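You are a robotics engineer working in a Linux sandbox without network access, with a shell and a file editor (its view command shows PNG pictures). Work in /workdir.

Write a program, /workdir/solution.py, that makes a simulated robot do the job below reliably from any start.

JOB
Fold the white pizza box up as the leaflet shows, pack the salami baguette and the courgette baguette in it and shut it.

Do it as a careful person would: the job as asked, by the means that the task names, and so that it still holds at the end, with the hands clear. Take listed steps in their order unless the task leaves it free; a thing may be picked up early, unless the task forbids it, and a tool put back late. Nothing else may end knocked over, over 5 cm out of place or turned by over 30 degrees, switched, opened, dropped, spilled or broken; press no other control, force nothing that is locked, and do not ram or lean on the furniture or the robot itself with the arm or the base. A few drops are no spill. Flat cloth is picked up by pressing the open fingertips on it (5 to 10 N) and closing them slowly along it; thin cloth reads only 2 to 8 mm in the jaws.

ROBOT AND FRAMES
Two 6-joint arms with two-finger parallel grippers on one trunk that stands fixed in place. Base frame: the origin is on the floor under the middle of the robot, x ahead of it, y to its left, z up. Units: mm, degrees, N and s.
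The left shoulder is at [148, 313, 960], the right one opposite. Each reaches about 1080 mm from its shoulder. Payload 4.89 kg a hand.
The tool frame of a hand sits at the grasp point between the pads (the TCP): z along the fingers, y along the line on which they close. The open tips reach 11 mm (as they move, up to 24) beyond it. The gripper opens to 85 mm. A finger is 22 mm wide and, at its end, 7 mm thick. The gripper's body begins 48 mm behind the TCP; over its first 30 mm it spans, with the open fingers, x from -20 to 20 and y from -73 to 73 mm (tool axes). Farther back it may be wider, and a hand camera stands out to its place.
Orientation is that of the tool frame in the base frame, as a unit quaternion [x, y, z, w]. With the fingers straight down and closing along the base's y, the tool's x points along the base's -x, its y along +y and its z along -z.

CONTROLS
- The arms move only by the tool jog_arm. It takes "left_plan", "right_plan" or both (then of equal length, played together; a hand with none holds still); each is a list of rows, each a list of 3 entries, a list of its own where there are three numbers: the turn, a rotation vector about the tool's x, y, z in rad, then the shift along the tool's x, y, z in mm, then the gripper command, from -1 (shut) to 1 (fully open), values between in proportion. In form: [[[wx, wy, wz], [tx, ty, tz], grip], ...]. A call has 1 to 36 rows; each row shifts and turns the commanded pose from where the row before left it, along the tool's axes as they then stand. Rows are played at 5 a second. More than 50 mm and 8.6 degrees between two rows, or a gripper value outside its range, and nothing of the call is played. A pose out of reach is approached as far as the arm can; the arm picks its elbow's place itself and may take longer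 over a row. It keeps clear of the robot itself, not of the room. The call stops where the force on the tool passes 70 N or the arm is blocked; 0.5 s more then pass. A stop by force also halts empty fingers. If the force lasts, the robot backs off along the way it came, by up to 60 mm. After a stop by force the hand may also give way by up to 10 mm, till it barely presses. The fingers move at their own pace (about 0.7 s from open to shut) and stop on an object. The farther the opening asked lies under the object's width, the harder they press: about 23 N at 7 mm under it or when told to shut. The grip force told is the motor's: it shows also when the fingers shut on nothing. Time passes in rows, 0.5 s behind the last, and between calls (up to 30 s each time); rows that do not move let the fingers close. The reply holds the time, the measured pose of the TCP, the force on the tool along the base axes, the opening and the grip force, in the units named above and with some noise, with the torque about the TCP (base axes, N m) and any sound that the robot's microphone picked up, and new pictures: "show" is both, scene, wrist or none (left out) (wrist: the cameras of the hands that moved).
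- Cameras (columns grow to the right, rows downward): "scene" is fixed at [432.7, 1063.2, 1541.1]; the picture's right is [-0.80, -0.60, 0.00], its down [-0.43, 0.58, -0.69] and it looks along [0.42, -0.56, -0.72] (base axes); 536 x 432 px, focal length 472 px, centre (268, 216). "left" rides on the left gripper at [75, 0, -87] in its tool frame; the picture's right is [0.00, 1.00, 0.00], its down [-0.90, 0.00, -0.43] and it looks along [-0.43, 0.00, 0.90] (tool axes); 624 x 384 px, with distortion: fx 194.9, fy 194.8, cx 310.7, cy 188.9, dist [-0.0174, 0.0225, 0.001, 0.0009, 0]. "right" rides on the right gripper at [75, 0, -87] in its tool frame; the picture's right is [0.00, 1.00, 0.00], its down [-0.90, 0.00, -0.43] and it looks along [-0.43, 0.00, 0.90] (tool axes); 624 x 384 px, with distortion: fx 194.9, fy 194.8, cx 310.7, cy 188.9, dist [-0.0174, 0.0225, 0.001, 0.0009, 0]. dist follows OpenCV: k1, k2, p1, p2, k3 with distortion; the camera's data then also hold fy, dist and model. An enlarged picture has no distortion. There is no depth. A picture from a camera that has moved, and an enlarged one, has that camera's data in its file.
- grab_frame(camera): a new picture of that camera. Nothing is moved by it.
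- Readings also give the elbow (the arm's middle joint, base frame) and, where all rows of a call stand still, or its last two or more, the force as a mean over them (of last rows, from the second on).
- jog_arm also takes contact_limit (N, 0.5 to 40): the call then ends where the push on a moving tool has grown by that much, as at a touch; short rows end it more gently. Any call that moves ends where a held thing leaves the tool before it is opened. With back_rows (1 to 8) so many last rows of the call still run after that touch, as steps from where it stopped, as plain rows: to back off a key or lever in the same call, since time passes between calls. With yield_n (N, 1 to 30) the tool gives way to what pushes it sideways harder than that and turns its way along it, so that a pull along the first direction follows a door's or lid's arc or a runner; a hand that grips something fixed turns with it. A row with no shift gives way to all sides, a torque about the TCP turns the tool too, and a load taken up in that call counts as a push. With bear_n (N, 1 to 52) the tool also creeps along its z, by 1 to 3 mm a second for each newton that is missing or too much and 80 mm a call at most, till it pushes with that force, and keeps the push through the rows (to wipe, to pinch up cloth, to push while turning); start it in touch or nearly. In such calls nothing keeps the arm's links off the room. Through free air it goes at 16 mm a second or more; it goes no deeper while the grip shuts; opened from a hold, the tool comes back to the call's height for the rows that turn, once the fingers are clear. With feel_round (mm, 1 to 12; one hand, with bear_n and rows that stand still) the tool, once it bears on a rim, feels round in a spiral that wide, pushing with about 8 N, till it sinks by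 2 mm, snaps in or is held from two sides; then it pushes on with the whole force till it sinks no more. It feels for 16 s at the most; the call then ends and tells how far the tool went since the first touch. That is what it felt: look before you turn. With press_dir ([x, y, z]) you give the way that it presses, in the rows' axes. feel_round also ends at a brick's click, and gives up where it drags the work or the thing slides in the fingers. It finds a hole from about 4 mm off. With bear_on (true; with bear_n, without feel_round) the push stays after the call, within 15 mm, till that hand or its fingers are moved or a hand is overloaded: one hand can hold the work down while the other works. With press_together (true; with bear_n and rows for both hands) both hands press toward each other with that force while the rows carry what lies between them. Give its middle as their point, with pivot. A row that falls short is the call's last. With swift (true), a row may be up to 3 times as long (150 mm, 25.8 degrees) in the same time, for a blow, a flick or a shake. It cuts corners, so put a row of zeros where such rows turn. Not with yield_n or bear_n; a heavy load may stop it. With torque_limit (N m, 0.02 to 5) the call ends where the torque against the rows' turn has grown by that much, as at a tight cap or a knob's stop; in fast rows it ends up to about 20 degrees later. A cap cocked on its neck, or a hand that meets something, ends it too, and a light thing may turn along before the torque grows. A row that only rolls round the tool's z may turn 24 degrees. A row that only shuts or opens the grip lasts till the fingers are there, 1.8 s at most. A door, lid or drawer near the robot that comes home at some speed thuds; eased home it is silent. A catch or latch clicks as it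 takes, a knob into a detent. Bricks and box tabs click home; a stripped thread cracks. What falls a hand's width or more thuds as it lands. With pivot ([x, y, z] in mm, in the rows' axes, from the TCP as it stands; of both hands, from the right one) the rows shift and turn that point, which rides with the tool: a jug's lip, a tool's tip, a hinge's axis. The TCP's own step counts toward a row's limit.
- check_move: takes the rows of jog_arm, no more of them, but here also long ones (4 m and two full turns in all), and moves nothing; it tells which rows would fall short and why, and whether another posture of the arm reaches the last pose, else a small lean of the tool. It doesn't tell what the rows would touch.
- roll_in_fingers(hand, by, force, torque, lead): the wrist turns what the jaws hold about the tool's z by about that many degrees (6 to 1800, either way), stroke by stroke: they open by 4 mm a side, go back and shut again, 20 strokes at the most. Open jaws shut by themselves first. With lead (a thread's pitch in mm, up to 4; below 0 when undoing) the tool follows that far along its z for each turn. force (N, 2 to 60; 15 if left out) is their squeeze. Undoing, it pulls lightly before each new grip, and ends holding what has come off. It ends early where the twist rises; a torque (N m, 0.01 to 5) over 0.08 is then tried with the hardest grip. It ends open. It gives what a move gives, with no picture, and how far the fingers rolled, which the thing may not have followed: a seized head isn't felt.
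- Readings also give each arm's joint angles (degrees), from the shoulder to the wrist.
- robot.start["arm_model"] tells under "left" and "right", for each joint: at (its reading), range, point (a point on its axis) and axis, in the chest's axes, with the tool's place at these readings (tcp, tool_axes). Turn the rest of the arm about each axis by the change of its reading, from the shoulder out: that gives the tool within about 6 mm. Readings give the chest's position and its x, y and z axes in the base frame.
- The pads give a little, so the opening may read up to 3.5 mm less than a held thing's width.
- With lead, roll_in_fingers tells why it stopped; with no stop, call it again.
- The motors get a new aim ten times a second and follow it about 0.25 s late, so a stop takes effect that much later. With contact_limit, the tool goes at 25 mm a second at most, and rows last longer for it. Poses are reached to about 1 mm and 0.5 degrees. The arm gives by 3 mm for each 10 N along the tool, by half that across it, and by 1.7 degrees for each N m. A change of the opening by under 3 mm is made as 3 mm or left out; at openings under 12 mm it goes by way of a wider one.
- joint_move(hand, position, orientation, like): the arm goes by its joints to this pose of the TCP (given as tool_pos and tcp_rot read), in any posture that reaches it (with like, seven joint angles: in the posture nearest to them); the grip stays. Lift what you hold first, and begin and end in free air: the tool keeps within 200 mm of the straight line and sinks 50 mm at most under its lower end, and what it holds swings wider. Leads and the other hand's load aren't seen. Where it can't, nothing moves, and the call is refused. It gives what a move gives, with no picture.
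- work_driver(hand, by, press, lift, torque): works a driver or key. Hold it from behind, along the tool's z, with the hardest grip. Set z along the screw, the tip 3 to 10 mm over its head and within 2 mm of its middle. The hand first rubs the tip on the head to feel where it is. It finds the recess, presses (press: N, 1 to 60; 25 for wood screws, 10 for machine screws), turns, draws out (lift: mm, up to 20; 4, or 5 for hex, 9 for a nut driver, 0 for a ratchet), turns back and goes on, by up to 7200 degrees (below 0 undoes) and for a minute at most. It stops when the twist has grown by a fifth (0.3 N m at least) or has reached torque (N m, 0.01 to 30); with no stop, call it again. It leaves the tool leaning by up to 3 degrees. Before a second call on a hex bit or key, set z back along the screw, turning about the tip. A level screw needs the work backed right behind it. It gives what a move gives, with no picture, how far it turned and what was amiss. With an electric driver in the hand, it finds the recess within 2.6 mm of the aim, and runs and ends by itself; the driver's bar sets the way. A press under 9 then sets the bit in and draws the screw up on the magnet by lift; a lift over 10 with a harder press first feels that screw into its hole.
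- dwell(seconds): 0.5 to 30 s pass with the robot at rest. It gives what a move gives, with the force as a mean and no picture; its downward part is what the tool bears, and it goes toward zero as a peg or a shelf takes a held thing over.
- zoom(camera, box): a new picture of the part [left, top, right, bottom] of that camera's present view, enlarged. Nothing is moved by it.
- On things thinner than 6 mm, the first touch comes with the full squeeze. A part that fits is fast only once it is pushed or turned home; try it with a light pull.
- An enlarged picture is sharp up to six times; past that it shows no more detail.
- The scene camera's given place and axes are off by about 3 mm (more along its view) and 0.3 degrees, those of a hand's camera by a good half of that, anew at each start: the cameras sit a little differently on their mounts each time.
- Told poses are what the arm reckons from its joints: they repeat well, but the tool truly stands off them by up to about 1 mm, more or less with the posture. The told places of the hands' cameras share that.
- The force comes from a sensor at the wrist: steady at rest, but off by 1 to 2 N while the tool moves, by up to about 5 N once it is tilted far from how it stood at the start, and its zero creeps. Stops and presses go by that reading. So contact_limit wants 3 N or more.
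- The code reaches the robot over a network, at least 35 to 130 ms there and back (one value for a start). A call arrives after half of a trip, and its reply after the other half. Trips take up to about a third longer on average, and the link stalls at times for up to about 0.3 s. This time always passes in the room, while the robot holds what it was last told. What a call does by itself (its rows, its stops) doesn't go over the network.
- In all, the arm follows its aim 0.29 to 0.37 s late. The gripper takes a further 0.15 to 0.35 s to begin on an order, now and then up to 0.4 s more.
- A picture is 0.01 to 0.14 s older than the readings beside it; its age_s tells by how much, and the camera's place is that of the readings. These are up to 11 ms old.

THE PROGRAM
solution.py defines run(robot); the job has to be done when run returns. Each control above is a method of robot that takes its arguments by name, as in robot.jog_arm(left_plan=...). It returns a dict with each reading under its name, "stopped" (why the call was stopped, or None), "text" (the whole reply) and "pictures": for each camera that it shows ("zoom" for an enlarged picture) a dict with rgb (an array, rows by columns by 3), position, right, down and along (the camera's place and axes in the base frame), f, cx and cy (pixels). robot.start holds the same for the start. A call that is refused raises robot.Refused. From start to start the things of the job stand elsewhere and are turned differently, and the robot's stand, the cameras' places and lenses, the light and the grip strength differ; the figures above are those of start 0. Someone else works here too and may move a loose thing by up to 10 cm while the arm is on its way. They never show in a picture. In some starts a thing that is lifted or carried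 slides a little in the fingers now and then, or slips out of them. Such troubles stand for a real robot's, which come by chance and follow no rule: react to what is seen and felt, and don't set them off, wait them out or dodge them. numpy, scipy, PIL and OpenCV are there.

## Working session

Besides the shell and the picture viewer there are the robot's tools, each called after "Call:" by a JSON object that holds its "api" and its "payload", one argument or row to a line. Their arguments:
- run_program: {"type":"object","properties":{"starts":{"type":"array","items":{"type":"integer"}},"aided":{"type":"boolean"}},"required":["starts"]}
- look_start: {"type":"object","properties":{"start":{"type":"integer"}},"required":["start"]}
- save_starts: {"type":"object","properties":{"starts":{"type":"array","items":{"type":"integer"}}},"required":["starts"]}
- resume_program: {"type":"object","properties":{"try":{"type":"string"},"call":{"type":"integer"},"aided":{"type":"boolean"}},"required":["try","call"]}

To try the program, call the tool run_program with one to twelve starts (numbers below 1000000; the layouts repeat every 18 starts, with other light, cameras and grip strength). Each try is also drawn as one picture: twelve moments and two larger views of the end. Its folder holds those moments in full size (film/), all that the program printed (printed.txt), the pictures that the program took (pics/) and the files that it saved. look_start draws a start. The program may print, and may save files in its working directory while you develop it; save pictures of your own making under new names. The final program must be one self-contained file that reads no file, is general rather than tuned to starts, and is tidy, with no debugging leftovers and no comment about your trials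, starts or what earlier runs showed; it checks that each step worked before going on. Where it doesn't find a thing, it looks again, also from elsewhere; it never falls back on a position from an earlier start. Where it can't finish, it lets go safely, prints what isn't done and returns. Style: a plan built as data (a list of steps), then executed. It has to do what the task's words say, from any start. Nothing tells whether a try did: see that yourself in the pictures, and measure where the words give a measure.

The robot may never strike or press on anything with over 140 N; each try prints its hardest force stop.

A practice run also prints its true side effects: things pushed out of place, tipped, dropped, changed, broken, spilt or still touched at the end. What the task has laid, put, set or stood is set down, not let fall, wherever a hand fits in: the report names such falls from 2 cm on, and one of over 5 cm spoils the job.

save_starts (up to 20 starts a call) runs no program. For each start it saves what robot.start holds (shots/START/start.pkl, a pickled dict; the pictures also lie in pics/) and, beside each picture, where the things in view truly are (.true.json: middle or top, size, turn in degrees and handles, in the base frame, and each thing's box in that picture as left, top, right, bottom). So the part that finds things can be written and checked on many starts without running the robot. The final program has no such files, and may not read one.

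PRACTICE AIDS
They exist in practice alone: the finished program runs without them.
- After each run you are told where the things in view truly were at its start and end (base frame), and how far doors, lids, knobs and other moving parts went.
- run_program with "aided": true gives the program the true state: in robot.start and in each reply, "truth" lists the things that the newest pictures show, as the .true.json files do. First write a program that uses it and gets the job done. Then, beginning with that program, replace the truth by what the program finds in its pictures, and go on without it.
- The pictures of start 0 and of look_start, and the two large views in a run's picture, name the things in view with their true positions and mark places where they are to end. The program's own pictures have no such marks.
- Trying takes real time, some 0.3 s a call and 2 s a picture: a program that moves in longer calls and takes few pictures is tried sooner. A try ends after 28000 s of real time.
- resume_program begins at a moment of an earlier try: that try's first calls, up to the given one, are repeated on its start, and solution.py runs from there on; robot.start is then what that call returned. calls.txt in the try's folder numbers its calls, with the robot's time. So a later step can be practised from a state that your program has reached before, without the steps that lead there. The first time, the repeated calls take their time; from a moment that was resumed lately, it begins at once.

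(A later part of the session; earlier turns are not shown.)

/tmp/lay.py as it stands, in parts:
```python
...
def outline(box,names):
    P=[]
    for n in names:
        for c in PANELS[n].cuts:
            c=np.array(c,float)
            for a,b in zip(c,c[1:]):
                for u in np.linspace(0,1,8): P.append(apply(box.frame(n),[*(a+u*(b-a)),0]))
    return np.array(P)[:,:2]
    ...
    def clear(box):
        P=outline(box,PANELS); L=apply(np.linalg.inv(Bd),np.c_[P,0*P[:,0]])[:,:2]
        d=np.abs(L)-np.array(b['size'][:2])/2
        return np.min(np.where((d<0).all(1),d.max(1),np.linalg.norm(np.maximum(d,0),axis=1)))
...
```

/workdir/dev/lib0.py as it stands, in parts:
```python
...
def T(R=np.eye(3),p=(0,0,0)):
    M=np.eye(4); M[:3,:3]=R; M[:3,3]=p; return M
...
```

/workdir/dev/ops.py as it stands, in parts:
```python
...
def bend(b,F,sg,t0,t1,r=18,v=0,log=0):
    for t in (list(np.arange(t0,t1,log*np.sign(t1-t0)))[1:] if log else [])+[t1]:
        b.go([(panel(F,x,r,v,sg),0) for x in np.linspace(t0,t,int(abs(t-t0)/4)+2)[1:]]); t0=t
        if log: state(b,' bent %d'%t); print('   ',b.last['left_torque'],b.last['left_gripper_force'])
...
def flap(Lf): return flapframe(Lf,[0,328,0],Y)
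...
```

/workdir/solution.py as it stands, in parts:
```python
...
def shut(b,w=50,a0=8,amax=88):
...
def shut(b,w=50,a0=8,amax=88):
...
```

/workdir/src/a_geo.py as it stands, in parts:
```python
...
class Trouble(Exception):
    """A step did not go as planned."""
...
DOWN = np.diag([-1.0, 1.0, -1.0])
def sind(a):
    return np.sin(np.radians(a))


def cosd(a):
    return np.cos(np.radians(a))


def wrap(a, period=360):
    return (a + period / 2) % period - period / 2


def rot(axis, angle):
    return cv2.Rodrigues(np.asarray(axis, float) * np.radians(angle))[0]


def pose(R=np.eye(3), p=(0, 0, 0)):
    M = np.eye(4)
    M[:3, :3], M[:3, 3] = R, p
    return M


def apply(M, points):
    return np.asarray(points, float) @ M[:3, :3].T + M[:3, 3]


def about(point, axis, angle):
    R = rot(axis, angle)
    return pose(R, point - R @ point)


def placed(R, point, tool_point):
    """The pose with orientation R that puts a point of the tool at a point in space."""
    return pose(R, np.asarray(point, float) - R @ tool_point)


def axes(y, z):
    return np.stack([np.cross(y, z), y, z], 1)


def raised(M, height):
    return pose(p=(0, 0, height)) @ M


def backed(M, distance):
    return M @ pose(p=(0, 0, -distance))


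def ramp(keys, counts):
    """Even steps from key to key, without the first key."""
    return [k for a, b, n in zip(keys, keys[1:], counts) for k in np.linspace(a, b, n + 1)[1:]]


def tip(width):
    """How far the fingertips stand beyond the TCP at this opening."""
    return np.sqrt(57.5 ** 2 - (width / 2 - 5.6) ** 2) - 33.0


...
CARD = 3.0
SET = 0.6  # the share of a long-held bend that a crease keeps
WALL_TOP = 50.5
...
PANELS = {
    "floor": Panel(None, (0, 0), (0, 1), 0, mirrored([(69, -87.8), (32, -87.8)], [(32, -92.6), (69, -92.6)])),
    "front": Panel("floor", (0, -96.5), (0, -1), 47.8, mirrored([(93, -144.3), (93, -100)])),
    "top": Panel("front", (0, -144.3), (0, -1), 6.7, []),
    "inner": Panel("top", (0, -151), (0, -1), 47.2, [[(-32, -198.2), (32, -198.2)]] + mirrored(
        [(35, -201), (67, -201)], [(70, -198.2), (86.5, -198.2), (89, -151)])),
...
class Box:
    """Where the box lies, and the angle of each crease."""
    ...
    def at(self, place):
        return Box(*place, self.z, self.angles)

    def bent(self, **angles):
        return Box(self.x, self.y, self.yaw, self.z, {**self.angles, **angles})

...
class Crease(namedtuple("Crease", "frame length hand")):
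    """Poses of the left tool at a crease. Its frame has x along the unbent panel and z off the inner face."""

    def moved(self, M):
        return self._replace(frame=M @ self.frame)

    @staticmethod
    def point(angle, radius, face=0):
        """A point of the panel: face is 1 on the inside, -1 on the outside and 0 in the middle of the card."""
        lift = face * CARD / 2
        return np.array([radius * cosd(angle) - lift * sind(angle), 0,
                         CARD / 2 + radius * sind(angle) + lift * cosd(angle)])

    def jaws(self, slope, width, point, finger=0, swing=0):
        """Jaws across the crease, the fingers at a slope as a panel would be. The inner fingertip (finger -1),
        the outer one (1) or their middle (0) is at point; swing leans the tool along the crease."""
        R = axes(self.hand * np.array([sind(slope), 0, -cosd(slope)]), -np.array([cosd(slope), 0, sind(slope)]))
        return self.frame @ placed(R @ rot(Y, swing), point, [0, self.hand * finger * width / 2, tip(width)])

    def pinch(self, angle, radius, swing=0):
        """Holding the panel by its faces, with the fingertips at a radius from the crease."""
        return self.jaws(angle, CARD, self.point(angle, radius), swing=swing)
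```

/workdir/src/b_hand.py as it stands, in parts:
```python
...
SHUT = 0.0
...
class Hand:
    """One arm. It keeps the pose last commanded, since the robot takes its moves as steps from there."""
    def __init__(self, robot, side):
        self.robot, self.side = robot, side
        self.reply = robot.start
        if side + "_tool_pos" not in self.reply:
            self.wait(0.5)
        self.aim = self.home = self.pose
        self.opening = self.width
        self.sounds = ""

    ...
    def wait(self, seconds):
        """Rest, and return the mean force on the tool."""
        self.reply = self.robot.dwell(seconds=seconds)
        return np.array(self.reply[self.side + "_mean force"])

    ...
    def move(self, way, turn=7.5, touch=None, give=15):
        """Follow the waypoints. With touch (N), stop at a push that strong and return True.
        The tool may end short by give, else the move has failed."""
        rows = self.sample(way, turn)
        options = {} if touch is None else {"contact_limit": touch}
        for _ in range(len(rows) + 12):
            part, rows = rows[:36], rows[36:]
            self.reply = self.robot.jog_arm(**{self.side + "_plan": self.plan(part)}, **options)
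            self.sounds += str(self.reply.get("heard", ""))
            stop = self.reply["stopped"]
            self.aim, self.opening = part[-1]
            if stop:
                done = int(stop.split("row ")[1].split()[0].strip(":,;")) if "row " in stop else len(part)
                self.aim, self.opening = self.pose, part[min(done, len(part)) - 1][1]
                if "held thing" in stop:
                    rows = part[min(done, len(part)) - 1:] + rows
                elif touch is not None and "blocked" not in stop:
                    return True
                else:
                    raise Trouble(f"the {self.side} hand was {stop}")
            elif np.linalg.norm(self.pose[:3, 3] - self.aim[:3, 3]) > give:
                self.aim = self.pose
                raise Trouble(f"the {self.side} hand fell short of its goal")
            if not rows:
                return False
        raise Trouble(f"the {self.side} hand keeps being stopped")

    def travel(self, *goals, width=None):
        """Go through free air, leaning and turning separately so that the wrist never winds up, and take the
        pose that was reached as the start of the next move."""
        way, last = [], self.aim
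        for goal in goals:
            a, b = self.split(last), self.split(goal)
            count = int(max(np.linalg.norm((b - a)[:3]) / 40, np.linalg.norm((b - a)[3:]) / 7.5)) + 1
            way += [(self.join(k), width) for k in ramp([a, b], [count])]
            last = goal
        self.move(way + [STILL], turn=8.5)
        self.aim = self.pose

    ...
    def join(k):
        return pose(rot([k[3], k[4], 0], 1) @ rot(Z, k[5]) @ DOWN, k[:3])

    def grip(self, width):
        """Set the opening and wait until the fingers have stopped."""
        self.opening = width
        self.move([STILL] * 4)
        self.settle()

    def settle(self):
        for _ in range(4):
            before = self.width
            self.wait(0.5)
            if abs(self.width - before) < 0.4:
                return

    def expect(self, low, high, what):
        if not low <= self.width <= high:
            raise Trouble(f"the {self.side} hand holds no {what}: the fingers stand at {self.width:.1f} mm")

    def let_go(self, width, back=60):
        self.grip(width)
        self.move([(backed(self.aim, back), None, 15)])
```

```bash
cd /workdir && cat > src/d_job.py <<'EOF'

# ---------------------------------------------------------------- moving and holding the box

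# Where the box lies for each part of the work: how far from the table's edge, y, and its turn.
# What is gripped by its faces has to overhang the table; what is pressed on has to lie on it.
STATIONS = {"walls": (65, 525, -30), "lid": (85, 460, 18), "filling": (118, 460, 0)}
BOARD_MARGIN = 80


def station(job, name):
    """The station's place, moved along the table until the box is clear of the baguettes' board."""
    place = np.array(STATIONS[name], float) + (job.edge, 0, 0)
    food = [apply(f.frame, [(u, 0, 0) for u in (-41, 0, 41)]) for f in job.food.values() if not job.holds(f)]
    for _ in range(20 if food else 0):
        rim = np.vstack([outline(job.box.at(place), panel) for panel in PANELS if PANELS[panel].cuts])
        if np.linalg.norm(rim[:, None, :2] - np.vstack(food)[None, :, :2], axis=2).min() > BOARD_MARGIN:
            break
        place[1] += 4
    return place


def lies_at(job, name):
    return np.all(np.abs(job.box.place - station(job, name)) < (12, 30, 4))


def slide(job, hand, *places, lift=0.0):
    """Move the box with a hand that has hold of it."""
    hold = np.linalg.inv(job.box.base) @ hand.aim
    keys = [job.box.place, *places]
    counts = [int(np.abs((b - a) / (8, 8, 2)).max()) + 1 for a, b in zip(keys, keys[1:])]
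    job.box = job.box.at(places[-1])
    hand.move([(raised(job.box.at(k).base @ hold, lift), None) for k in [keys[0], *ramp(keys, counts)]]
              + [(job.box.base @ hold, None), STILL])


def pin_floor(job):
    """Press two fingertips of the left hand on the box's floor, which also tells the table's height."""
    hand, width = job.left, 50
    spot = job.box.base @ placed(DOWN, (15, 20, CARD), (0, 0, tip(width)))
    hand.reach(raised(spot, 10), width)
    if not hand.move([(raised(spot, -12), None, 1)], touch=4):
        raise Trouble("the left hand felt no box under it")
    height = hand.pose[2, 3] - spot[2, 3]
    job.box = Box(*job.box.place, job.box.z + height, job.box.angles)
    hand.move([(raised(spot, height - 6), None, 2), STILL])


def drag_blank(job):
    job.free_right()
    goal = station(job, "walls")
    pin_floor(job)
    x, y, yaw = job.box.place
    lane = max(y, goal[1]) + 35
    slide(job, job.left, np.array([x, y + 35, yaw]), np.array([goal[0], lane, yaw]),
          np.array([goal[0], lane, goal[2]]), goal)
    job.left.rise(60)


def carry_tray(job, name):
    """Move the tray by its locked front wall."""
    job.free_right()
    hand = job.left
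    grasp = job.box.crease("front", 35).jaws(90, 9, (-3, 0, 27))
    hand.reach(raised(grasp, 45), 30)
    hand.move([(grasp, None, 8)])
    hand.grip(SHUT)
    hand.expect(5, 13, "front wall")
    slide(job, hand, station(job, name), lift=1)
    hand.let_go(24)


def vise(job):
    """The right hand grips the flat inner wall where it overhangs the table."""
    if job.hold != "vise":
        job.free_right()
        hand, grasp = job.right, job.box.base @ placed(rot(X, 90) @ DOWN, (-20, -168, CARD / 2), (0, 0, tip(CARD)))
        hand.travel(raised(backed(grasp, 100), 100), backed(grasp, 70), width=40)
        hand.move([(grasp, None, 15)])
        job.hold = "vise"
        hand.grip(SHUT)
        hand.expect(1.5, 6, "inner wall")


def clamp(job):
    """The right hand grips the near side of the tray."""
    if job.hold != "clamp":
        job.free_right()
        hand = job.right
        grasp = job.box.base @ placed(rot(X, 45) @ rot(Z, 90) @ DOWN, (-91.5, -47, 32), (0, 0, tip(CARD)))
        hand.travel(raised(backed(grasp, 60), 80), raised(grasp, 35), width=30)
        hand.move([(grasp, None, 10)])
        job.hold = "clamp"
        hand.grip(SHUT)
        hand.expect(1.5, 8, "side wall")


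def thumb(crease, point, angle, dip, gap=0.0):
    """The shut right fingers, dipping toward the box, against the outer face of a panel at a point of it."""
    normal = np.array([sind(angle), 0, -cosd(angle)])
    along, over = -np.array([cosd(dip), 0, sind(dip)]), np.array([-sind(dip), 0, cosd(dip)])
    end = point + (5.5 + gap) * normal + 4 * along + 7 * np.clip(4 * normal @ over, -1, 1) * over
    return crease.frame @ placed(axes(np.cross(over, along), along), end, (0, 0, tip(SHUT)))


def press_wall(job, along, depth, dip):
    """Bring the right fingertips over the top of the front wall; returns the pose in which they touch it."""
    touch = thumb(job.box.crease("front", along), np.array([depth, 0, WALL_TOP - 1.2]), 180, dip)
    job.right.travel(raised(touch, 15), width=SHUT)
    job.hold = "thumb"
    job.right.move([(raised(touch, 5), None, 5)])
    return touch


# ---------------------------------------------------------------- folding

def sweep(hand, pose_at, keys, counts, width=None, **options):
    """Move through the poses that a function gives from key to key."""
    return hand.move([(pose_at(*np.atleast_1d(k)), width) for k in ramp(keys, counts)], **options)


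def overbend(hand, pose_at, start, peak, seconds):
    """Bend a gripped panel to a peak, hold it there, and ease it back to where it will rest."""
    rest = SET * peak
    sweep(hand, pose_at, [start, peak], [int(abs(peak - start) / 4) + 1])
    hand.wait(seconds)
    sweep(hand, pose_at, [peak, rest], [int((peak - rest) / 5) + 1])
    return rest


def take(hand, crease, angle, slope, radius):
    """Slide the jaws at a slope over a panel's free edge, and grip the panel at that slope."""
    overlap = crease.length - radius
    spread = overlap * sind(slope - angle) / cosd(slope - angle)
    width = max(spread + 14, 26)
    under = (crease.point(angle, crease.length, -1) - overlap * np.array([cosd(slope), 0, sind(slope)])
             + (width - spread - 6) / 2 * np.array([sind(slope), 0, -cosd(slope)]))
    astride, grasp = crease.jaws(slope, width, under, finger=1), crease.pinch(slope, radius)
    hand.reach(backed(astride, overlap + 20), width)
    hand.move([(astride, None, 10), STILL, (backed(grasp, tip(width) - tip(CARD)), None, 5), (grasp, SHUT)])
    hand.grip(SHUT)
    hand.expect(1.5, 6, "card")


def fold_side(job, name):
    hand, angle, radius = job.left, job.box[name], 26
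    crease = job.box.crease(name)
    slope = max(angle, 40 if name == "near" else 45)
    if name == "far" and angle < 35:
        vise(job)
        flat, tilt = job.right.aim, job.box.base @ about(np.array([-91.5, 0, 0]), Y, -10) @ np.linalg.inv(job.box.base)
        job.right.move([(tilt @ flat, None)], turn=2.5)
        take(hand, crease.moved(tilt), angle, max(angle, slope - 10), radius)
        job.right.move([(flat, 30)] + [STILL] * 3)
        job.hold = "open"
        hand.move([(crease.pinch(slope, radius), None, 8)])
    else:
        take(hand, crease, angle, slope, radius)
    rest = overbend(hand, lambda a: crease.pinch(a, radius), slope, 149, 15)
    hand.let_go(24)
    job.box = job.box.bent(**{name: rest})


def fold_ear(job, name):
    vise(job)
    hand, panel = job.left, PANELS[name]
    side, end = np.sign(panel.hinge[0]), panel.out[1]
    hold = placed(axes(-side * end * side * Z * -1, -side * X), (side * 119.5, end * 137.2, CARD / 2), (0, 0, tip(CARD)))

    def pinch(angle):
        return job.box.bent(**{name: angle}).frame(name) @ hold

    start = job.box[name]
    hand.reach(backed(pinch(start), 40), 26)
    hand.move([(pinch(start), None, 12)])
    hand.grip(SHUT)
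    hand.expect(1.5, 6, "ear")
    rest = overbend(hand, pinch, start, 152, 10)
    hand.let_go(14, 50)
    job.box = job.box.bent(**{name: rest})


def crease_inner_wall(job):
    """Bend the inner wall's crease first, or the front wall would roll over at the other crease alone."""
    job.free_right()
    crease, angle = job.box.crease("inner", -10), job.box["inner"]
    slope = max(angle, 40)
    take(job.left, crease, angle, slope, 21)
    overbend(job.left, lambda a: crease.pinch(a, 21), slope, 90, 3)
    job.left.let_go(30)
    job.box = job.box.bent(inner=45)


def on_inner_wall(front, top, inner, radius):
    """A point in the middle of the inner wall's card, in the frame of the front wall's crease."""
    angles, lengths = np.cumsum([front, top, inner]), (PANELS["front"].length, PANELS["top"].length, radius)
    return np.array([cosd(angles) @ lengths, 0, CARD / 2 + sind(angles) @ lengths])


def roll_front_wall(job):
    """The right hand pushes the front wall up, the left one squeezes the inner wall down over the ears,
    and the right one presses the tabs home."""
    left, right = job.left, job.right
    job.free_right()
    pin_floor(job)
    pushed, squeezed = job.box.crease("front", -55), job.box.crease("front", 35)

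    def push(front, top, inner, dip, gap=0.0):
        return thumb(pushed, on_inner_wall(front, top, inner, 22), front + top + inner, dip, gap)

    def squeeze(angle):
        top = np.interp(angle, (235, 260, 270), (13, 50, 60))
        point = on_inner_wall(90, top, angle - 90 - top, 33) + CARD / 2 * np.array([sind(angle), 0, -cosd(angle)])
        slope = np.interp(angle, (180, 225), (78, 90))
        width = np.interp(angle, (180, 205), (8, 0)) + (CARD / 2 - point[0]) / sind(slope)
        return squeezed.jaws(slope, width, point, finger=-1), width

    keys = [(0, 0, 48, 0), (25, 6, 60, 0), (55, 8, 68, 0), (93, 10, 76, 15), (94, 13, 82, 26)]
    start = push(*keys[0], gap=8)
    right.travel(raised(backed(start, 80), 80), backed(start, 40), width=SHUT)
    job.hold = "thumb"
    right.move([(start, None, 15)])
    sweep(right, push, keys, (8, 8, 10, 4))
    left.rise(100)
    astride = squeezed.jaws(78, 48, (-34, 0, 59), finger=-1)
    left.travel(raised(astride, 40), width=48)
    left.move([(astride, None, 10), (raised(astride, -5), None, 3), STILL])
    right.move([(backed(raised(right.aim, 20), 20), None, 5)])
    left.move([squeeze(a) for a in np.linspace(186, 270, 25)[1:]])
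    left.settle()
    left.expect(5, 13, "rolled wall")
    job.box = job.box.bent(front=90, top=90, inner=90)
    slide(job, left, job.box.place + (*job.box.base[:2, 0] * 55, 0))
    touch = press_wall(job, -50, 0, 26)
    right.sounds, rest = "", right.wait(1)
    for depth in range(6, 40, 3):
        right.move([(raised(touch, -depth), None, 2), STILL], give=45)
        job.clicks = right.sounds.count("click")
        force = np.linalg.norm(right.wait(0.5) - rest)
        print("press", depth, force, right.sounds)
        if job.clicks >= 2 or force > 52:
            break
    right.move([(raised(touch, 15), None, 4)])
    job.free_right()
    left.let_go(30)


def catch(hand, crease_at, radius, slope, heights, swing=0):
    """Push the lid down with one fingertip on a panel of it, then shut the other finger under that panel."""
    low = crease_at(heights[1])
    width = (low.length + 8 - radius) / sind(slope)
    pinned = low.jaws(slope, width, low.point(0, radius, 1), -1, swing)

    def pin(angle):
        return pose(p=apply(crease_at(angle).frame, low.point(0, radius, 1))
                    - apply(low.frame, low.point(0, radius, 1))) @ pinned

    hand.reach(raised(pin(heights[0]), 20), width)
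    sweep(hand, pin, [heights[0] + 1, heights[1]], [8])
    hand.move([(low.jaws(slope, 2 * width / 3, low.point(slope / 3, radius, 1), -1, swing), SHUT),
               (low.jaws(slope, CARD, low.point(slope, radius, 1), -1, swing), SHUT)])
    hand.grip(SHUT)
    hand.expect(1.5, 6, "card")


def raise_lid(job):
    """Stand the back wall and the lid up by the near wing, which works their creases in."""
    clamp(job)
    hand, box, slope, radius, swing = job.left, job.box, 40, 17, 25

    def wing(back, lid=0):
        return box.bent(back=back, lid=lid).crease("near wing", -5)

    def pinch(back, lid):
        return wing(back, lid).pinch(slope, radius, swing)

    catch(hand, wing, radius, slope, (box["back"] + 10, 0.7), swing)
    sweep(hand, pinch, [(0.7, 0), (20, 10), (88, 10)], (6, 18))
    hand.wait(2)
    sweep(hand, pinch, [(88, 10), (40, 0)], [10])
    hand.let_go(30)
    job.box = box.bent(back=32)


def fold_lid_panel(job, name, along, radius, slope, low, high, peak):
    """Fold a wing or the flap, with the lid pushed down to low degrees for the grip and at high for the bend."""
    clamp(job)
    hand, box = job.left, job.box

    def crease_at(back):
        return box.bent(back=back, lid=0).crease(name, along)

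    def pinch(angle):
        return crease_at(np.interp(angle, (slope, 95), (low, high))).pinch(angle, radius)

    if box[name] < 35:
        catch(hand, crease_at, radius, slope, (box["back"] + box["lid"] + 5, low))
        start = slope
    else:
        start = max(box[name], slope)
        crease = box.crease(name, along)
        take(hand, crease, box[name], start, radius)
        hand.move([(pinch(start), None, 8)], turn=3)
    rest = overbend(hand, pinch, start, peak, 6)
    hand.move([(crease_at(max(high, 20)).pinch(rest, radius), None, 10)], turn=3)
    hand.let_go(20)
    job.box = box.bent(**{name: rest})


def press_wing(job, name):
    """With the lid on the table, press a standing wing over by its edge, farther than a grip can bend it."""
    job.free_right()
    hand, box = job.left, job.box
    start, peak, raised_lid = max(box[name], 85), 155, box["back"] + box["lid"] + 4

    def on_edge(back, angle, depth):
        crease = box.bent(back=back, lid=0).crease(name)
        point = apply(crease.frame, crease.point(angle, crease.length) + (0, 0, CARD / 2 * abs(cosd(angle)) - depth))
        return placed(box.base[:3, :3] @ DOWN, point, (0, 0, tip(SHUT)))

    hand.reach(on_edge(raised_lid, start, -20), SHUT)
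    sweep(hand, on_edge, [(raised_lid, start, -20), (raised_lid, start, 0), (0, start, 0), (0, start, 2), (0, peak, 2)],
          (2, 8, 1, 15))
    hand.wait(10)
    sweep(hand, on_edge, [(0, peak, 1), (0, SET * peak, 1), (raised_lid, SET * peak, 0)], (9, 6))
    hand.rise(30)
    job.box = box.bent(**{name: SET * peak})


# ---------------------------------------------------------------- packing and shutting

def pack(job, name):
    job.free_right()
    hand, box = job.left, job.box
    food = job.look_at_food(name)
    inside = [apply(np.linalg.inv(box.base), f.frame[:3, 3])[0] for f in job.food.values() if job.holds(f)]
    side = -np.sign(inside[0]) if inside else 1
    turn = wrap(food.yaw - box.yaw, 180)
    grasp = placed(rot(Z, box.yaw + turn) @ DOWN, food.frame[:3, 3] + 3 * Z, (0, 0, tip(FOOD[1])))
    goal = box.base @ placed(rot(Z, np.copysign(90, turn)) @ DOWN, (36 * side, 0, CARD + 3), (0, 0, tip(FOOD[1])))
    hand.reach(raised(grasp, 35), 72)
    hand.move([(grasp, None, 10), (None, 56), STILL, STILL])
    empty = hand.wait(1)
    hand.grip(FOOD[1] - 2)
    print("grip", hand.width, hand.squeeze)
    height = box.z + WALL_TOP + 18 + tip(FOOD[1])
    hand.move([(raised(grasp, 6), None, 3), STILL])
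    print("weight", hand.wait(1) - empty, hand.width, hand.squeeze)
    hand.move([(raised(grasp, height - grasp[2, 3]), None, 15)])
    hand.travel(raised(goal, height - goal[2, 3]), pace=20)
    print("over", hand.wait(1) - empty, hand.width, hand.squeeze)
    hand.move([(raised(goal, 8), None, 12), (goal, None, 3), STILL])
    hand.grip(57)
    hand.rise(80)


def shut_lid(job):
    """The left hand brings the lid over and steers its flap in behind the front wall; the right holds the tray."""
    left, right, box = job.left, job.right, job.box
    across, span = 20, 58

    def hook(back, lid, reach, tilt, width):
        """One finger behind the lid, which reaches that far past its end."""
        frame, R = box.bent(back=back, lid=lid).frame("lid"), box.base[:3, :3] @ rot(X, -tilt) @ DOWN
        if back + lid < 90:
            return placed(R, apply(frame, (across, 329.5, 0)), (0, width / 2, tip(width) - reach)), width
        return placed(R, apply(frame, (across, 329.5 - reach, 0)), (0, width / 2, tip(width))), width

    def lift(back, lid):
        return hook(back, lid, 16, np.clip(90 - back - lid, 0, 45), 70)

    def fork(lid, flap):
        """One fingertip on the lid and the other on the flap."""
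        shape = box.bent(back=88, lid=lid, flap=flap)
        upper, lower = apply(shape.frame("lid"), (across, 328 - span, 0)), apply(shape.frame("flap"), (across, 350, 0))
        width = np.linalg.norm(upper - lower)
        way = (upper - lower) / width
        return placed(axes(way, np.cross(way, box.base[:3, 0])), (upper + lower) / 2, (0, 0, tip(width))), width

    def tilt_of(M):
        return np.degrees(np.arcsin(-box.base[:3, 1] @ M[:3, 2]))

    def follow(way, **options):
        if left.move(way + [STILL], touch=25, **options):
            raise Trouble("the lid jams")

    job.free_right()
    low = min(8, box["back"] + box["lid"] - 2)
    under = lift(low, 0)[0]
    left.reach(backed(under, 50), 70)
    right.travel(raised(backed(thumb(box.crease("front", -76), np.array([2, 0, WALL_TOP]), 180, 30), 60), 60))
    touch = press_wall(job, -76, 2, 30)
    right.move([(raised(touch, -10), None, 3)])
    left.move([(under, None, 10)] + [lift(*k) for k in ramp([(low, 0), (60, 10), (88, 10)], (16, 8))])
    gripping, guiding = fork(62, 62), fork(83, 106)
    keys = [(10, 16, 0, 70), (22, 30, 35, 85), (35, span, 42, 85), (60, span, 25, 85), (62, span, tilt_of(gripping[0]), 85)]
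    left.move([hook(88, *k) for k in ramp(keys, (8, 8, 8, 4))] + [gripping, STILL, STILL], turn=4)
    follow([fork(*k) for k in ramp([(62, 62), (64, 75), (72, 106), (83, 106)], (4, 12, 10))])
    keys = [(83, span, tilt_of(guiding[0]), guiding[1]), (83, span, 5, 85), (92, span, 3, 85)]
    left.move([hook(88, *k) for k in ramp(keys[:2], [6])] + [STILL] * 2)
    right.move([(raised(touch, 8), None, 5)])
    job.free_right()
    follow([hook(88, *k) for k in ramp(keys[1:], [6])])
    left.move([(raised(left.aim, -5), None, 2), STILL, STILL, (raised(left.aim, 10), None, 3)])
    left.rise(60)
    job.box = box.bent(back=88, lid=93, flap=87)
EOF
python3 - <<'EOF'
exec(open('/workdir/src/a_geo.py').read())
src=open('/workdir/dev/lib0.py').read()+open('/workdir/dev/ops.py').read()
old={}; exec(src,old)
box=Box(660,525,-30,740)
B=box.base
# ear pose
for name in ['near front ear','near back ear','far front ear','far back ear']:
    panel=PANELS[name]; side,end=np.sign(panel.hinge[0]),panel.out[1]
    b=box.bent(near=88,far=88).bent(**{name:40})
    H=np.linalg.inv(b.frame(name))@old['earpose'](B,side,end,88,40,s=44,r=28)
    print(name,side,end,np.round(H[:3,:3],2).tolist(),np.round(apply(H,[0,0,tip(3)]),1))
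print(np.round(np.linalg.inv(B)@old['clamp'](B),2)); print(np.round(rot(X,45)@rot(Z,90)@DOWN,2)); print(np.round(rot(X,45)@rot(Z,-90)@DOWN,2))
F=old['front'](B)
for rho in (-1,-3): print(rho,old['joints'](90,90,0,rho))
EOF
```

```text
near front ear -1 -1 [[0.0, 0.0, 1.0], [1.0, 0.0, -0.0], [-0.0, 1.0, 0.0]] [-119.5 -137.2    1.5]
near back ear -1 1 [[0.0, -0.0, 1.0], [-1.0, 0.0, 0.0], [0.0, -1.0, 0.0]] [-119.5  137.2    1.5]
far front ear 1 -1 [[0.0, -0.0, -1.0], [-1.0, 0.0, -0.0], [-0.0, 1.0, 0.0]] [ 119.5 -137.2    1.5]
far back ear 1 1 [[0.0, 0.0, -1.0], [1.0, 0.0, 0.0], [0.0, -1.0, 0.0]] [119.5 137.2   1.5]
[[ -0.    -1.    -0.   -91.5 ]
 [ -0.71   0.     0.71 -64.22]
 [ -0.71   0.    -0.71  49.22]
 [  0.     0.     0.     1.  ]]
[[-0.   -1.    0.  ]
 [-0.71  0.    0.71]
 [-0.71  0.   -0.71]]
[[-0.    1.    0.  ]
 [ 0.71  0.    0.71]
 [ 0.71  0.   -0.71]]
-1 [-5.7 49.3]
-3 [-3.7 49.3]
```

```bash
cd /workdir && cat dev/kin.py | head -70; python3 - <<'EOF'
import pickle,numpy as np
for s in range(18):
    d=pickle.load(open(f'/workdir/shots/{s}/start.pkl','rb'))
    print(s,d['left_tool_pos'],np.round(d['left_tcp_rot'],2),d['right_tool_pos'],np.round(d['right_tcp_rot'],2),np.round(d['pictures']['scene']['position']))
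EOF
```

```text
import numpy as np, pickle
from scipy.spatial.transform import Rotation as Rot
exec(open('/workdir/dev/lib0.py').read())
S0=pickle.load(open('/workdir/shots/0/start.pkl','rb'))
IDX=[0,1,3,4,5,6]
class Arm:
    def __init__(s,h):
        m=S0['arm_model'][h]
        s.at=np.array(m['at'])[IDX]; s.P=np.array(m['point'])[IDX]+[0,0,960]; s.A=np.array(m['axis'])[IDX]
        s.rng=np.array(m['range'])[IDX]
        s.M=T(np.array(m['tool_axes']).T,np.array(m['tcp'])+[0,0,960])
    def fk(s,q):
        G=np.eye(4); P=[];A=[]
        for i in range(6):
            P.append(G[:3,:3]@s.P[i]+G[:3,3]); A.append(G[:3,:3]@s.A[i])
            G=G@about(s.P[i],s.A[i],q[i]-s.at[i])
        return G@s.M,np.array(P),np.array(A)
    def ik(s,M,q=None,it=60):
        q=s.at.copy() if q is None else np.array(q,float)
        for _ in range(it):
            C,P,A=s.fk(q)
            e=np.r_[M[:3,3]-C[:3,3],200*Rot.from_matrix(M[:3,:3]@C[:3,:3].T).as_rotvec()]
            if np.linalg.norm(e)<.05: break
            J=np.vstack([np.cross(A,C[:3,3]-P).T,200*A.T])
            dq=J.T@np.linalg.solve(J@J.T+25*np.eye(6),e)
            dq*=min(1,.25/np.abs(dq).max())
            q=np.clip(q+np.degrees(dq),s.rng[:,0],s.rng[:,1])
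        return q,np.linalg.norm(e)
exec(open('/workdir/dev/ops.py').read())
L,R=Arm('left'),Arm('right')
def caps(arm,q):
    M,P,A=arm.fk(q); z=M[:3,2]; t=M[:3,3]; c=t-242*z
    a5=(c-P[4]); a5/=np.linalg.norm(a5); a4=P[4]-P[3]; a4/=np.linalg.norm(a4)
    return [('upper',P[1],P[2]+(P[1]-P[0]),55),('fore',P[2],P[3],45),('w1',P[3]-40*a4,P[4],45),('w2',P[4]-50*a5,c,45),('w3',c-50*z,t-130*z,42),('body',t-130*z,t-75*z,40),('cam',pt(M,[76,-8,-102]),pt(M,[76,8,-102]),20)]
def pts(cs): return [(n,np.linspace(a,b,12),r) for n,a,b,r in cs]
def gap(c1,c2):
    return min((np.linalg.norm(p[:,None]-q[None],axis=2).min()-r-s,n,m) for n,p,r in pts(c1) for m,q,s in pts(c2))
def follow(arm,Ms,q=None):
    """IK along poses, from fingers-down home"""
    q=arm.at.copy() if q is None else q; out=[]
    cur=arm.fk(q)[0]
    for M in Ms:
        rv=Rot.from_matrix(cur[:3,:3].T@M[:3,:3]).as_rotvec(); n=int(np.degrees(np.linalg.norm(rv))/20)+1
        for i in range(1,n+1):
            q,e=arm.ik(T(cur[:3,:3]@Rot.from_rotvec(rv*i/n).as_matrix(),cur[:3,3]+(M[:3,3]-cur[:3,3])*i/n),q)
        cur=M; out.append((q.copy(),e))
    return out
def report(tag,arm,Ms,other=None,q=None):
    o=follow(arm,Ms,q); Q=np.array([a for a,_ in o]); e=max(b for _,b in o)
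    low=min((min(a[2],b[2])-r-740,n) for q in Q for n,a,b,r in caps(arm,q)[1:5])
    far=max((max(a[0],b[0])+r,n) for q in Q for n,a,b,r in caps(arm,q)[1:])
    s='%s err %.1f elbow %d..%d J4 %d..%d J5 %d..%d J6 %d..%d low %d %s xmax %d'%(tag,e,Q[:,2].min(),Q[:,2].max(),Q[:,3].min(),Q[:,3].max(),Q[:,4].min(),Q[:,4].max(),Q[:,5].min(),Q[:,5].max(),*low,far[0])
    if other is not None: s+=' gap %d %s/%s'%min(gap(caps(arm,q),other) for q in Q)
    print(s); return Q
0 [506.5, 612.5, 1025.7] [0. 1. 0. 0.] [558.2, -48.0, 1070.8] [0. 1. 0. 0.] [ 433. 1063. 1541.]
1 [424.2, 464.6, 1047.1] [-0.  1.  0.  0.] [442.5, -456.4, 1078.7] [0. 1. 0. 0.] [  24. 1220. 1853.]
2 [495.0, 427.3, 1025.4] [0. 1. 0. 0.] [560.8, 11.0, 1020.7] [0. 1. 0. 0.] [ 373. 1230. 1884.]
3 [561.0, 512.8, 1074.8] [0. 1. 0. 0.] [559.8, 23.0, 981.5] [-0.  1.  0.  0.] [ 399. 1140. 1413.]
4 [475.8, 618.7, 1031.1] [0. 1. 0. 0.] [559.8, 17.2, 1047.2] [0. 1. 0. 0.] [ 524. 1146. 1521.]
5 [461.6, 439.7, 983.8] [0. 1. 0. 0.] [560.7, -2.7, 1016.8] [0. 1. 0. 0.] [ 620.  993. 1702.]
6 [460.9, 531.3, 1004.4] [0. 1. 0. 0.] [560.1, 23.4, 1014.5] [0. 1. 0. 0.] [ 391. 1527. 1607.]
7 [453.4, 637.9, 1042.0] [0. 1. 0. 0.] [559.6, 32.1, 987.8] [0. 1. 0. 0.] [ 498.  -45. 1651.]
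8 [460.4, 475.0, 1038.8] [0. 1. 0. 0.] [613.7, -27.8, 998.0] [0. 1. 0. 0.] [ 509. 1159. 1434.]
9 [484.1, 566.3, 1010.0] [ 0.  1.  0. -0.] [558.9, 40.6, 1042.1] [0. 1. 0. 0.] [ 750. -161. 1615.]
10 [417.1, 484.7, 1049.3] [0. 1. 0. 0.] [600.7, 21.2, 976.9] [ 0.  1.  0. -0.] [ 356.  999. 1545.]
11 [429.8, 456.2, 1039.3] [0. 1. 0. 0.] [560.1, 24.2, 992.6] [0. 1. 0. 0.] [ 169. 1100. 1988.]
12 [435.9, 415.9, 1046.7] [0. 1. 0. 0.] [433.9, -477.7, 1011.7] [0. 1. 0. 0.] [ 362. 1499. 1700.]
13 [459.2, 543.0, 1063.2] [-0.  1.  0.  0.] [634.0, -39.7, 998.8] [ 0.  1.  0. -0.] [ 433. 1182. 1387.]
14 [529.6, 439.1, 981.1] [0. 1. 0. 0.] [560.2, 1.4, 1058.8] [0. 1. 0. 0.] [ 491.  936. 1662.]
15 [517.3, 544.4, 1017.6] [0. 1. 0. 0.] [437.7, -466.9, 1077.7] [-0.  1.  0. -0.] [ 317. -588. 1720.]
16 [528.9, 586.6, 984.0] [0. 1. 0. 0.] [559.7, 25.5, 1007.4] [0. 1. 0. 0.] [ 410.   10. 1674.]
17 [560.0, 512.9, 1027.1] [0. 1. 0. 0.] [560.5, 12.5, 1003.5] [0. 1. 0. 0.] [ 530.  -22. 1723.]
```

```bash
cd /workdir && python3 - <<'EOF'
exec(open('dev/kin.py').read())
for z in (1020,1070,1110):
  for y in (100,200,550,700):
    r=[]
    for x in range(700,960,10):
        q,e=follow(L,[T(DOWN,[x,y,z])])[0]
        if e<.5 and abs(q[2])>20: r.append(x)
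    print(z,y,max(r) if r else None)
EOF
```

```text
1020 100 850
1020 200 880
1020 550 900
1020 700 860
1070 100 830
1070 200 860
1070 550 880
1070 700 840
1110 100 800
1110 200 840
1110 550 860
1110 700 820
```

```bash
cd /workdir && python3 - <<'EOF'
import re
p='src/b_hand.py'; s=open(p).read()
s=s.replace('''    def travel(self, *goals, width=None):''','''    def travel(self, *goals, width=None, pace=40):''')
s=s.replace('''np.linalg.norm((b - a)[:3]) / 40,''','''np.linalg.norm((b - a)[:3]) / pace,''')
s=s.replace('''    @staticmethod
    def split(M):''','''    def reach(self, goal, width, above=80):
        """Come down to a pose from above."""
        self.travel(raised(goal, above), width=width)
        self.move([(goal, None, 25)])

    def rise(self, height):
        self.move([(raised(self.aim, min(height, 15)), None, 5), (raised(self.aim, height), None, 25)])

    @staticmethod
    def split(M):''')
s=s.replace("self.aim = self.home = self.pose","self.aim = self.pose")
open(p,'w').write(s)
p='src/d_job.py'; s=open(p).read()
s=s.replace("axes(-side * end * side * Z * -1, -side * X)","axes(-end * Z, -side * X)")
a=s.index("def thumb("); b=s.index("# ---------------------------------------------------------------- folding")
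s=s[:a]+'''def dipped(box, dip):
    """The right hand pointing at the front wall, dipping by an angle."""
    return box.base[:3, :3] @ rot(X, 90 - dip) @ rot(Z, 90) @ DOWN


def on_wall_top(box, along, inset, dip):
    """The shut right fingers with their lower edge on top of the front wall, inset from its crease."""
    return placed(dipped(box, dip), apply(box.base, (along, inset - 96.5, WALL_TOP - 1)), (11, 0, tip(SHUT)))


'''+s[b:]
s=s.replace('''        hand = job.right
        grasp = job.box.base @ placed(rot(X, 45) @ rot(Z, 90) @ DOWN, (-91.5, -47, 32), (0, 0, tip(CARD)))''','''        hand = job.right
        grasp = placed(dipped(job.box, 45), apply(job.box.base, (-91.5, -47, 32)), (0, 0, tip(CARD)))''')
s=s.replace('''        return thumb(pushed, on_inner_wall(front, top, inner, 22), front + top + inner, dip, gap)
''','''        angle = front + top + inner
        outward = np.array([sind(angle), 0, -cosd(angle)])
        point = apply(pushed.frame, on_inner_wall(front, top, inner, 22) + (5.5 + gap) * outward)
        return placed(dipped(job.box, dip), point, (7 * np.clip(-4 * cosd(angle - dip), -1, 1), 0, tip(SHUT) - 4))
''')
s=s.replace('''    touch = press_wall(job, -50, 0, 26)
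''','''    touch = on_wall_top(job.box, -50, 7.5, 26)
    right.move([(raised(touch, 15), None, 10), (raised(touch, 6), None, 5)])
''')
s=s.replace('''    right.travel(raised(backed(thumb(box.crease("front", -76), np.array([2, 0, WALL_TOP]), 180, 30), 60), 60))
    touch = press_wall(job, -76, 2, 30)
    right.move([(raised(touch, -10), None, 3)])
''','''    touch = on_wall_top(box, -76, 5.5, 30)
    right.travel(raised(backed(touch, 60), 80), raised(touch, 15), width=SHUT)
    job.hold = "thumb"
    right.move([(raised(touch, 5), None, 5), (raised(touch, -10), None, 3)])
''')
s=s.replace('''    left.reach(backed(under, 50), 70)''','''    left.reach(backed(under, 50), 70, above=130)''')
open(p,'w').write(s)
p='src/a_geo.py'; s=open(p).read()
s+='''

def outline(box, name):
    """The corners and middles of a panel's cut edges."""
    corners = [np.array(line, float) for line in PANELS[name].cuts]
    points = np.vstack(corners + [(c[1:] + c[:-1]) / 2 for c in corners])
    return apply(box.frame(name), np.c_[points, np.zeros(len(points))])


# ---------------------------------------------------------------- the baguettes

FOOD = (132.0, 50.0, 22.0)
SALAMI, COURGETTE = "salami baguette", "courgette baguette"


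class Food(namedtuple("Food", "x y yaw z")):
    """Where a baguette lies: its middle, the way it points and the height of its underside."""

    @property
    def frame(self):
        return pose(rot(Z, self.yaw), (self.x, self.y, self.z))
'''
open(p,'w').write(s)
EOF
cat > src/e_plan.py <<'EOF'

# ---------------------------------------------------------------- the plan

Step = namedtuple("Step", "what done do args")


def rests(name, low, high):
    return lambda job: low <= job.box[name] <= high


def lying_at(name):
    return lambda job: lies_at(job, name)


def wall_locked(job):
    return job.clicks >= 2 and job.box["front"] > 80


def packed(name):
    return lambda job: job.holds(job.food[name])


def lid_shut(job):
    return job.box["back"] + job.box["lid"] > 172


PLAN = [
    Step("bring the blank to the table's edge", lying_at("walls"), drag_blank, ()),
    Step("fold the near side up", rests("near", 86, 95), fold_side, ("near",)),
    Step("fold the far side up", rests("far", 86, 95), fold_side, ("far",)),
    *[Step(f"fold the {ear} in", rests(ear, 87, 99), fold_ear, (ear,))
      for ear in ("far front ear", "far back ear", "near back ear", "near front ear")],
    Step("crease the inner wall", rests("inner", 35, 100), crease_inner_wall, ()),
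    Step("fold the front wall up and roll it over into its slots", wall_locked, roll_front_wall, ()),
    Step("turn the tray for the lid", lying_at("lid"), carry_tray, ("lid",)),
    Step("raise the back wall and the lid", rests("back", 15, 60), raise_lid, ()),
    Step("fold the near wing", rests("near wing", 70, 110), fold_lid_panel, ("near wing", 0, 19, 45, 14, 25, 143)),
    Step("fold the far wing", rests("far wing", 70, 110), fold_lid_panel, ("far wing", 15, 19, 55, 12, 25, 143)),
    Step("fold the flap", rests("flap", 58, 80), fold_lid_panel, ("flap", 0, 20, 50, 10, 4, 118)),
    Step("put the box fully on the table", lying_at("filling"), carry_tray, ("filling",)),
    Step("press the near wing square", rests("near wing", 91, 110), press_wing, ("near wing",)),
    Step("press the far wing square", rests("far wing", 91, 110), press_wing, ("far wing",)),
    Step("pack the salami baguette", packed(SALAMI), pack, (SALAMI,)),
    Step("pack the courgette baguette", packed(COURGETTE), pack, (COURGETTE,)),
    Step("shut the lid", lid_shut, shut_lid, ()),
]
TRIES = 3


def carry_out(job, step):
    """Do a step until its test is passed, looking after every try."""
    for _ in range(TRIES):
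        if step.done(job):
            return
        try:
            step.do(job, *step.args)
        except Trouble as trouble:
            print(f"Trying to {step.what}: {trouble}.")
            job.let_go()
        job.look()
    if not step.done(job):
        raise Trouble(f"could not {step.what}")


def run(robot):
    job, pending = Job(robot), list(PLAN)
    try:
        job.survey()
        while pending:
            carry_out(job, pending[0])
            pending.pop(0)
        print("The box is folded, packed and shut.")
    except (Trouble, robot.Refused) as trouble:
        print(f"Stopped: {trouble}. Not done: {'; '.join(step.what for step in pending)}.")
    job.let_go()
EOF
cat > src/c2_state.py <<'EOF'

# ---------------------------------------------------------------- what is known

LEFT_ARM_AXIS = np.array([60.0, 420.0])
RIGHT_REST = pose(DOWN, (520, -120, 1040))


class Job:
    """The two hands, and what is known of the scene."""

    def __init__(self, robot):
        self.robot = robot
        self.left, self.right = Hand(robot, "left"), Hand(robot, "right")
        self.box = self.edge = None
        self.food = {}
        self.hold = None
        self.clicks = 0

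    def holds(self, food):
        """Whether a baguette lies on the floor of the box."""
        ends = apply(np.linalg.inv(self.box.base) @ food.frame, [(u, 0, 0) for u in (-41, 41)])
        return bool(np.all(np.abs(ends) < (70, 70, 12)))

    def free_right(self):
        if self.hold not in (None, "thumb"):
            self.right.grip(30)
        if self.hold is not None:
            self.right.move([(backed(self.right.aim, 70), None, 15)])
            self.right.travel(raised(self.right.aim, 80), RIGHT_REST)
        self.hold = None

    def let_go(self):
        """Open both hands and take them clear of the box."""
        hand = self.left
        if hand.pose[2, 3] < self.box.z + 250:
            hand.aim = hand.pose
            hand.let_go(max(hand.width + 8, 24), 50)
            hand.rise(60)
        self.free_right()

    def view(self, point, yaw, height):
        """An enlarged picture from the left hand's camera, from a height over a point."""
        R = rot(Z, yaw)
        spot = np.array(point, float) + R @ (45, 0, height - 87)
        way = spot[:2] - LEFT_ARM_AXIS
        spot[:2] = LEFT_ARM_AXIS + way * min(1, 790 / np.linalg.norm(way))
        goal = pose(R @ DOWN, spot)
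        climb = np.clip(spot[2] - self.left.aim[2, 3] - 100, 0, 80)
        self.left.travel(raised(self.left.aim, climb), goal, width=85)
        self.left.wait(0.5)
        return self.robot.zoom(camera="left", box=[156, 0, 468, 192])["pictures"]["zoom"]
EOF
cat > dev/shim.py <<'EOF'

# ================= dev shim: truth-fed look, saves pictures with truth
import pickle, os
TN={'left side':'near','right side':'far','left front ear':'near front ear','left back ear':'near back ear','right front ear':'far front ear','right back ear':'far back ear','front wall':'front','wall top':'top','inner wall':'inner','back wall':'back','lid':'lid','lid flap':'flap','left lid wing':'near wing','right lid wing':'far wing'}
TRUTH={}; FRESH=set(); CLOCK=[0]
def note(r):
    CLOCK[0]=r.get('clock',CLOCK[0])
    for t in r.get('truth',[]) or []:
        n=t['name'].replace('white pizza box ',''); TRUTH[n]=t; FRESH.add(n)
    return r
class Spy:
    def __init__(s,r): s._r=r; s.start=note(r.start); s.Refused=r.Refused; s.n=0
    def __getattr__(s,k):
        f=getattr(s._r,k)
        def g(**kw):
            r=note(f(**kw)); s.n+=1
            if r.get('stopped') and 'held thing' not in r['stopped']: print('   [%d] STOP'%s.n,r['stopped'][:70])
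            for q in r:
                if 'reach' in q or q=='heard': print('   [%d]'%s.n,q,r[q])
            return r
        return g
def true_box(z=740):
    t=TRUTH['white pizza box']; ds=[]
    for n,sg in (('left side',(0,1)),('right side',(0,-1)),('front wall',(-1,0)),('back wall',(1,0))):
        if n in FRESH:
            a=TRUTH[n]['axis']; ds.append(wrap(np.degrees(np.arctan2(a[1],a[0])-np.arctan2(sg[1],sg[0]))-t['yaw']))
    return Box(*t['centre'][:2],t['yaw']+(np.clip(np.mean(ds),-.5,.5) if ds else 0),z,{v:float(TRUTH[k]['now']) if k in TRUTH else 0. for k,v in TN.items()})
def true_food():
    return {n:Food(*TRUTH[n]['centre'][:2],TRUTH[n]['yaw'],TRUTH[n]['foot_top_z'][0]) for n in (SALAMI,COURGETTE) if n in TRUTH}
def brief(b): return '(%.1f %.1f %.1f z%.1f) '%(b.x,b.y,b.yaw,b.z)+' '.join('%s=%.0f'%(''.join(w[0] for w in n.split()) if ' ' in n else n,a) for n,a in b.angles.items() if abs(a)>1.5)
def save(job,kind,pic):
    b=true_box(); pb=job.box
    d=dict(kind=kind,pic=dict(pic),truth=dict(TRUTH),fresh=set(FRESH),box=(b.x,b.y,b.yaw,b.z,b.angles),prior=None if pb is None else (pb.x,pb.y,pb.yaw,pb.z,pb.angles),hold=job.hold,right=job.right.pose,left=job.left.pose,clock=CLOCK[0])
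    pickle.dump(d,open('look_%03d.pkl'%job.robot.n,'wb'))
def t_look(job):
    b=job.box; FRESH.clear()
    pic=job.view(apply(b.base,(0,85,0)),b.yaw,420); save(job,'box',pic)
    job.box=true_box(b.z); job.food.update(true_food())
    print('[%d] t=%.0f'%(job.robot.n,CLOCK[0]),brief(job.box),'tilt',TRUTH['white pizza box']['tilt'],sorted(set(TN)-FRESH))
def t_survey(job):
    note(job.robot.grab_frame(camera='scene'))
    job.right.travel(RIGHT_REST)
    job.box=true_box(); job.edge=EDGE(job); job.look()
def t_food(job,name):
    f=job.food.get(name); p=(800,160,752) if f is None else (f.x,f.y,f.z); FRESH.clear()
    pic=job.view(p,0,270); save(job,'food',pic); job.food.update(true_food()); return job.food[name]
def EDGE(job): return 650 if np.hypot(job.box.x-835,job.box.y-558)<3 else 595
Job.look,Job.survey,Job.look_at_food=t_look,t_survey,t_food
_run=run
def run(robot): _run(Spy(robot))
EOF
cat > dev/build.sh <<'EOF'
#!/bin/bash
cd /workdir; cat src/a_geo.py src/b_hand.py $(ls src/c1_eye.py 2>/dev/null) src/c2_state.py src/d_job.py src/e_plan.py "$@" > solution.py; python3 -m py_compile solution.py && python3 -m pyflakes solution.py 2>/dev/null; true
EOF
chmod +x dev/build.sh; dev/build.sh dev/shim.py; grep -o "mean force[^,]*" -r runs/039_start15/printed.txt | head -2; ls runs/039_start15
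```

```text
calls.txt
film
film.png
pics
printed.txt
shots.png
solution.py
```

Call:
{"api": "run_program", "payload": {
  "starts": [0],
  "aided": true
}}

```text
start 0: the program ran to its end; ended at 78 s after 36 calls; force stops 0; side effects: none; picture: runs/040_start0/film.png
truly, at the start (base frame, mm): white pizza box middle [843.0, 476.0, 741.0], turned 8.0 degrees; salami baguette middle [715.0, 178.0, 763.0], turned -161.0 degrees; white pizza box inside top [843.0, 478.0, 743.0], turned 8.0 degrees; courgette baguette middle [738.0, 88.0, 763.0], turned -169.0 degrees; white pizza box left back ear middle [711.0, 578.0, 741.0], turned to 0.0 degrees (shut 90.0, open 0.0); white pizza box left lid wing middle [703.0, 697.0, 741.0], turned to 0.0 degrees (shut 90.0, open 0.0); red plug middle [756.0, -58.0, 747.0], turned -81.0 degrees; white pizza box left side middle [729.0, 459.0, 741.0], turned to 0.0 degrees (shut 90.0, open 0.0); serving board middle [727.0, 134.0, 746.0], turned -166.0 degrees; yellow plug middle [758.0, -198.0, 747.0], turned -81.0 degrees; white pizza box lid middle [808.0, 710.0, 741.0], turned to 0.0 degrees (shut 90.0, open 0.0); white pizza box back wall middle [825.0, 595.0, 741.0], turned to -0.0 degrees (shut 90.0, open 0.0)
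truly, at the end (base frame, mm): white pizza box middle [665.0, 518.0, 742.0], turned -2.0 degrees; salami baguette middle [715.0, 178.0, 763.0], turned -161.0 degrees; white pizza box inside top [665.0, 520.0, 743.0], turned -2.0 degrees; courgette baguette middle [738.0, 88.0, 763.0], turned -169.0 degrees; white pizza box right back ear middle [784.0, 635.0, 742.0], turned to 0.1 degrees (shut 90.0, open 0.0); white pizza box right side middle [781.0, 514.0, 742.0], turned to 0.0 degrees (shut 90.0, open 0.0); white pizza box back wall middle [669.0, 639.0, 742.0], turned to -0.0 degrees (shut 90.0, open 0.0); white pizza box right lid wing middle [778.0, 754.0, 742.0], turned to 0.0 degrees (shut 90.0, open 0.0); white pizza box right front ear middle [777.0, 392.0, 742.0], turned to 0.0 degrees (shut 90.0, open 0.0); white pizza box lid middle [672.0, 754.0, 741.0], turned to 0.0 degrees (shut 90.0, open 0.0); red plug middle [756.0, -58.0, 747.0], turned -81.0 degrees; white pizza box front wall middle [661.0, 397.0, 742.0], turned to 0.0 degrees (shut 90.0, open 0.0); white pizza box left back ear middle [553.0, 642.0, 742.0], turned to 0.0 degrees (shut 90.0, open 0.0); yellow plug middle [758.0, -198.0, 747.0], turned -81.0 degrees; white pizza box left side middle [549.0, 522.0, 742.0], turned to 0.0 degrees (shut 90.0, open 0.0); white pizza box wall top middle [660.0, 370.0, 742.0], turned to 0.0 degrees (shut 90.0, open 0.0)
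truly, parts that move: white pizza box left back ear turns from 90 (shut) to 0 (open) degrees: 0 at the start, 0 to 0 on the way, 0 at the end; white pizza box left lid wing turns from 90 (shut) to 0 (open) degrees: 0 at the start, 0 to 0 on the way, 0 at the end; white pizza box left side turns from 90 (shut) to 0 (open) degrees: 0 at the start, 0 to 0 on the way, 0 at the end; white pizza box lid turns from 90 (shut) to 0 (open) degrees: 0 at the start, 0 to 0 on the way, 0 at the end; white pizza box back wall turns from 90 (shut) to 0 (open) degrees: -0 at the start, -0 to -0 on the way, -0 at the end; white pizza box right back ear turns from 90 (shut) to 0 (open) degrees: 0 at the start, 0 to 0.1 on the way, 0.1 at the end; white pizza box right side turns from 90 (shut) to 0 (open) degrees: 0 at the start, 0 to 0 on the way, 0 at the end; white pizza box right lid wing turns from 90 (shut) to 0 (open) degrees: 0 at the start, 0 to 0 on the way, 0 at the end
[5] t=6 (843.0 476.0 8.5 z740.0)  tilt 0 ['inner wall', 'left front ear', 'lid flap', 'right front ear', 'wall top']
   [8] STOP stopped in row 15 (left hand): the force on the tool changed by as muc
[16] t=34 (680.0 500.0 1.7 z739.2)  tilt 0 ['inner wall', 'left front ear', 'left lid wing', 'lid flap']
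   [19] STOP stopped in row 14 (left hand): the force on the tool changed by as muc
[26] t=56 (667.0 512.0 0.0 z739.5)  tilt 0 ['inner wall', 'left front ear', 'left lid wing', 'lid flap']
   [29] STOP stopped in row 13 (left hand): the force on the tool changed by as muc
[36] t=78 (665.0 518.0 -1.7 z739.5)  tilt 0 ['inner wall', 'left front ear', 'left lid wing', 'lid flap']
Stopped: could not bring the blank to the table's edge. Not done: bring the blank to the table's edge; fold the near side up; fold the far side up; fold the far front ear in; fold the far back ear in; fold the near back ear in; fold the near front ear in; crease the inner wall; fold the front wall up and roll it over into its slots; turn the tray for the lid; raise the back wall and the lid; fold the near wing; fold the far wing; fold the flap; put the box fully on the table; press the near wing square; press the far wing square; pack the salami baguette; pack the courgette baguette; shut the lid.
```

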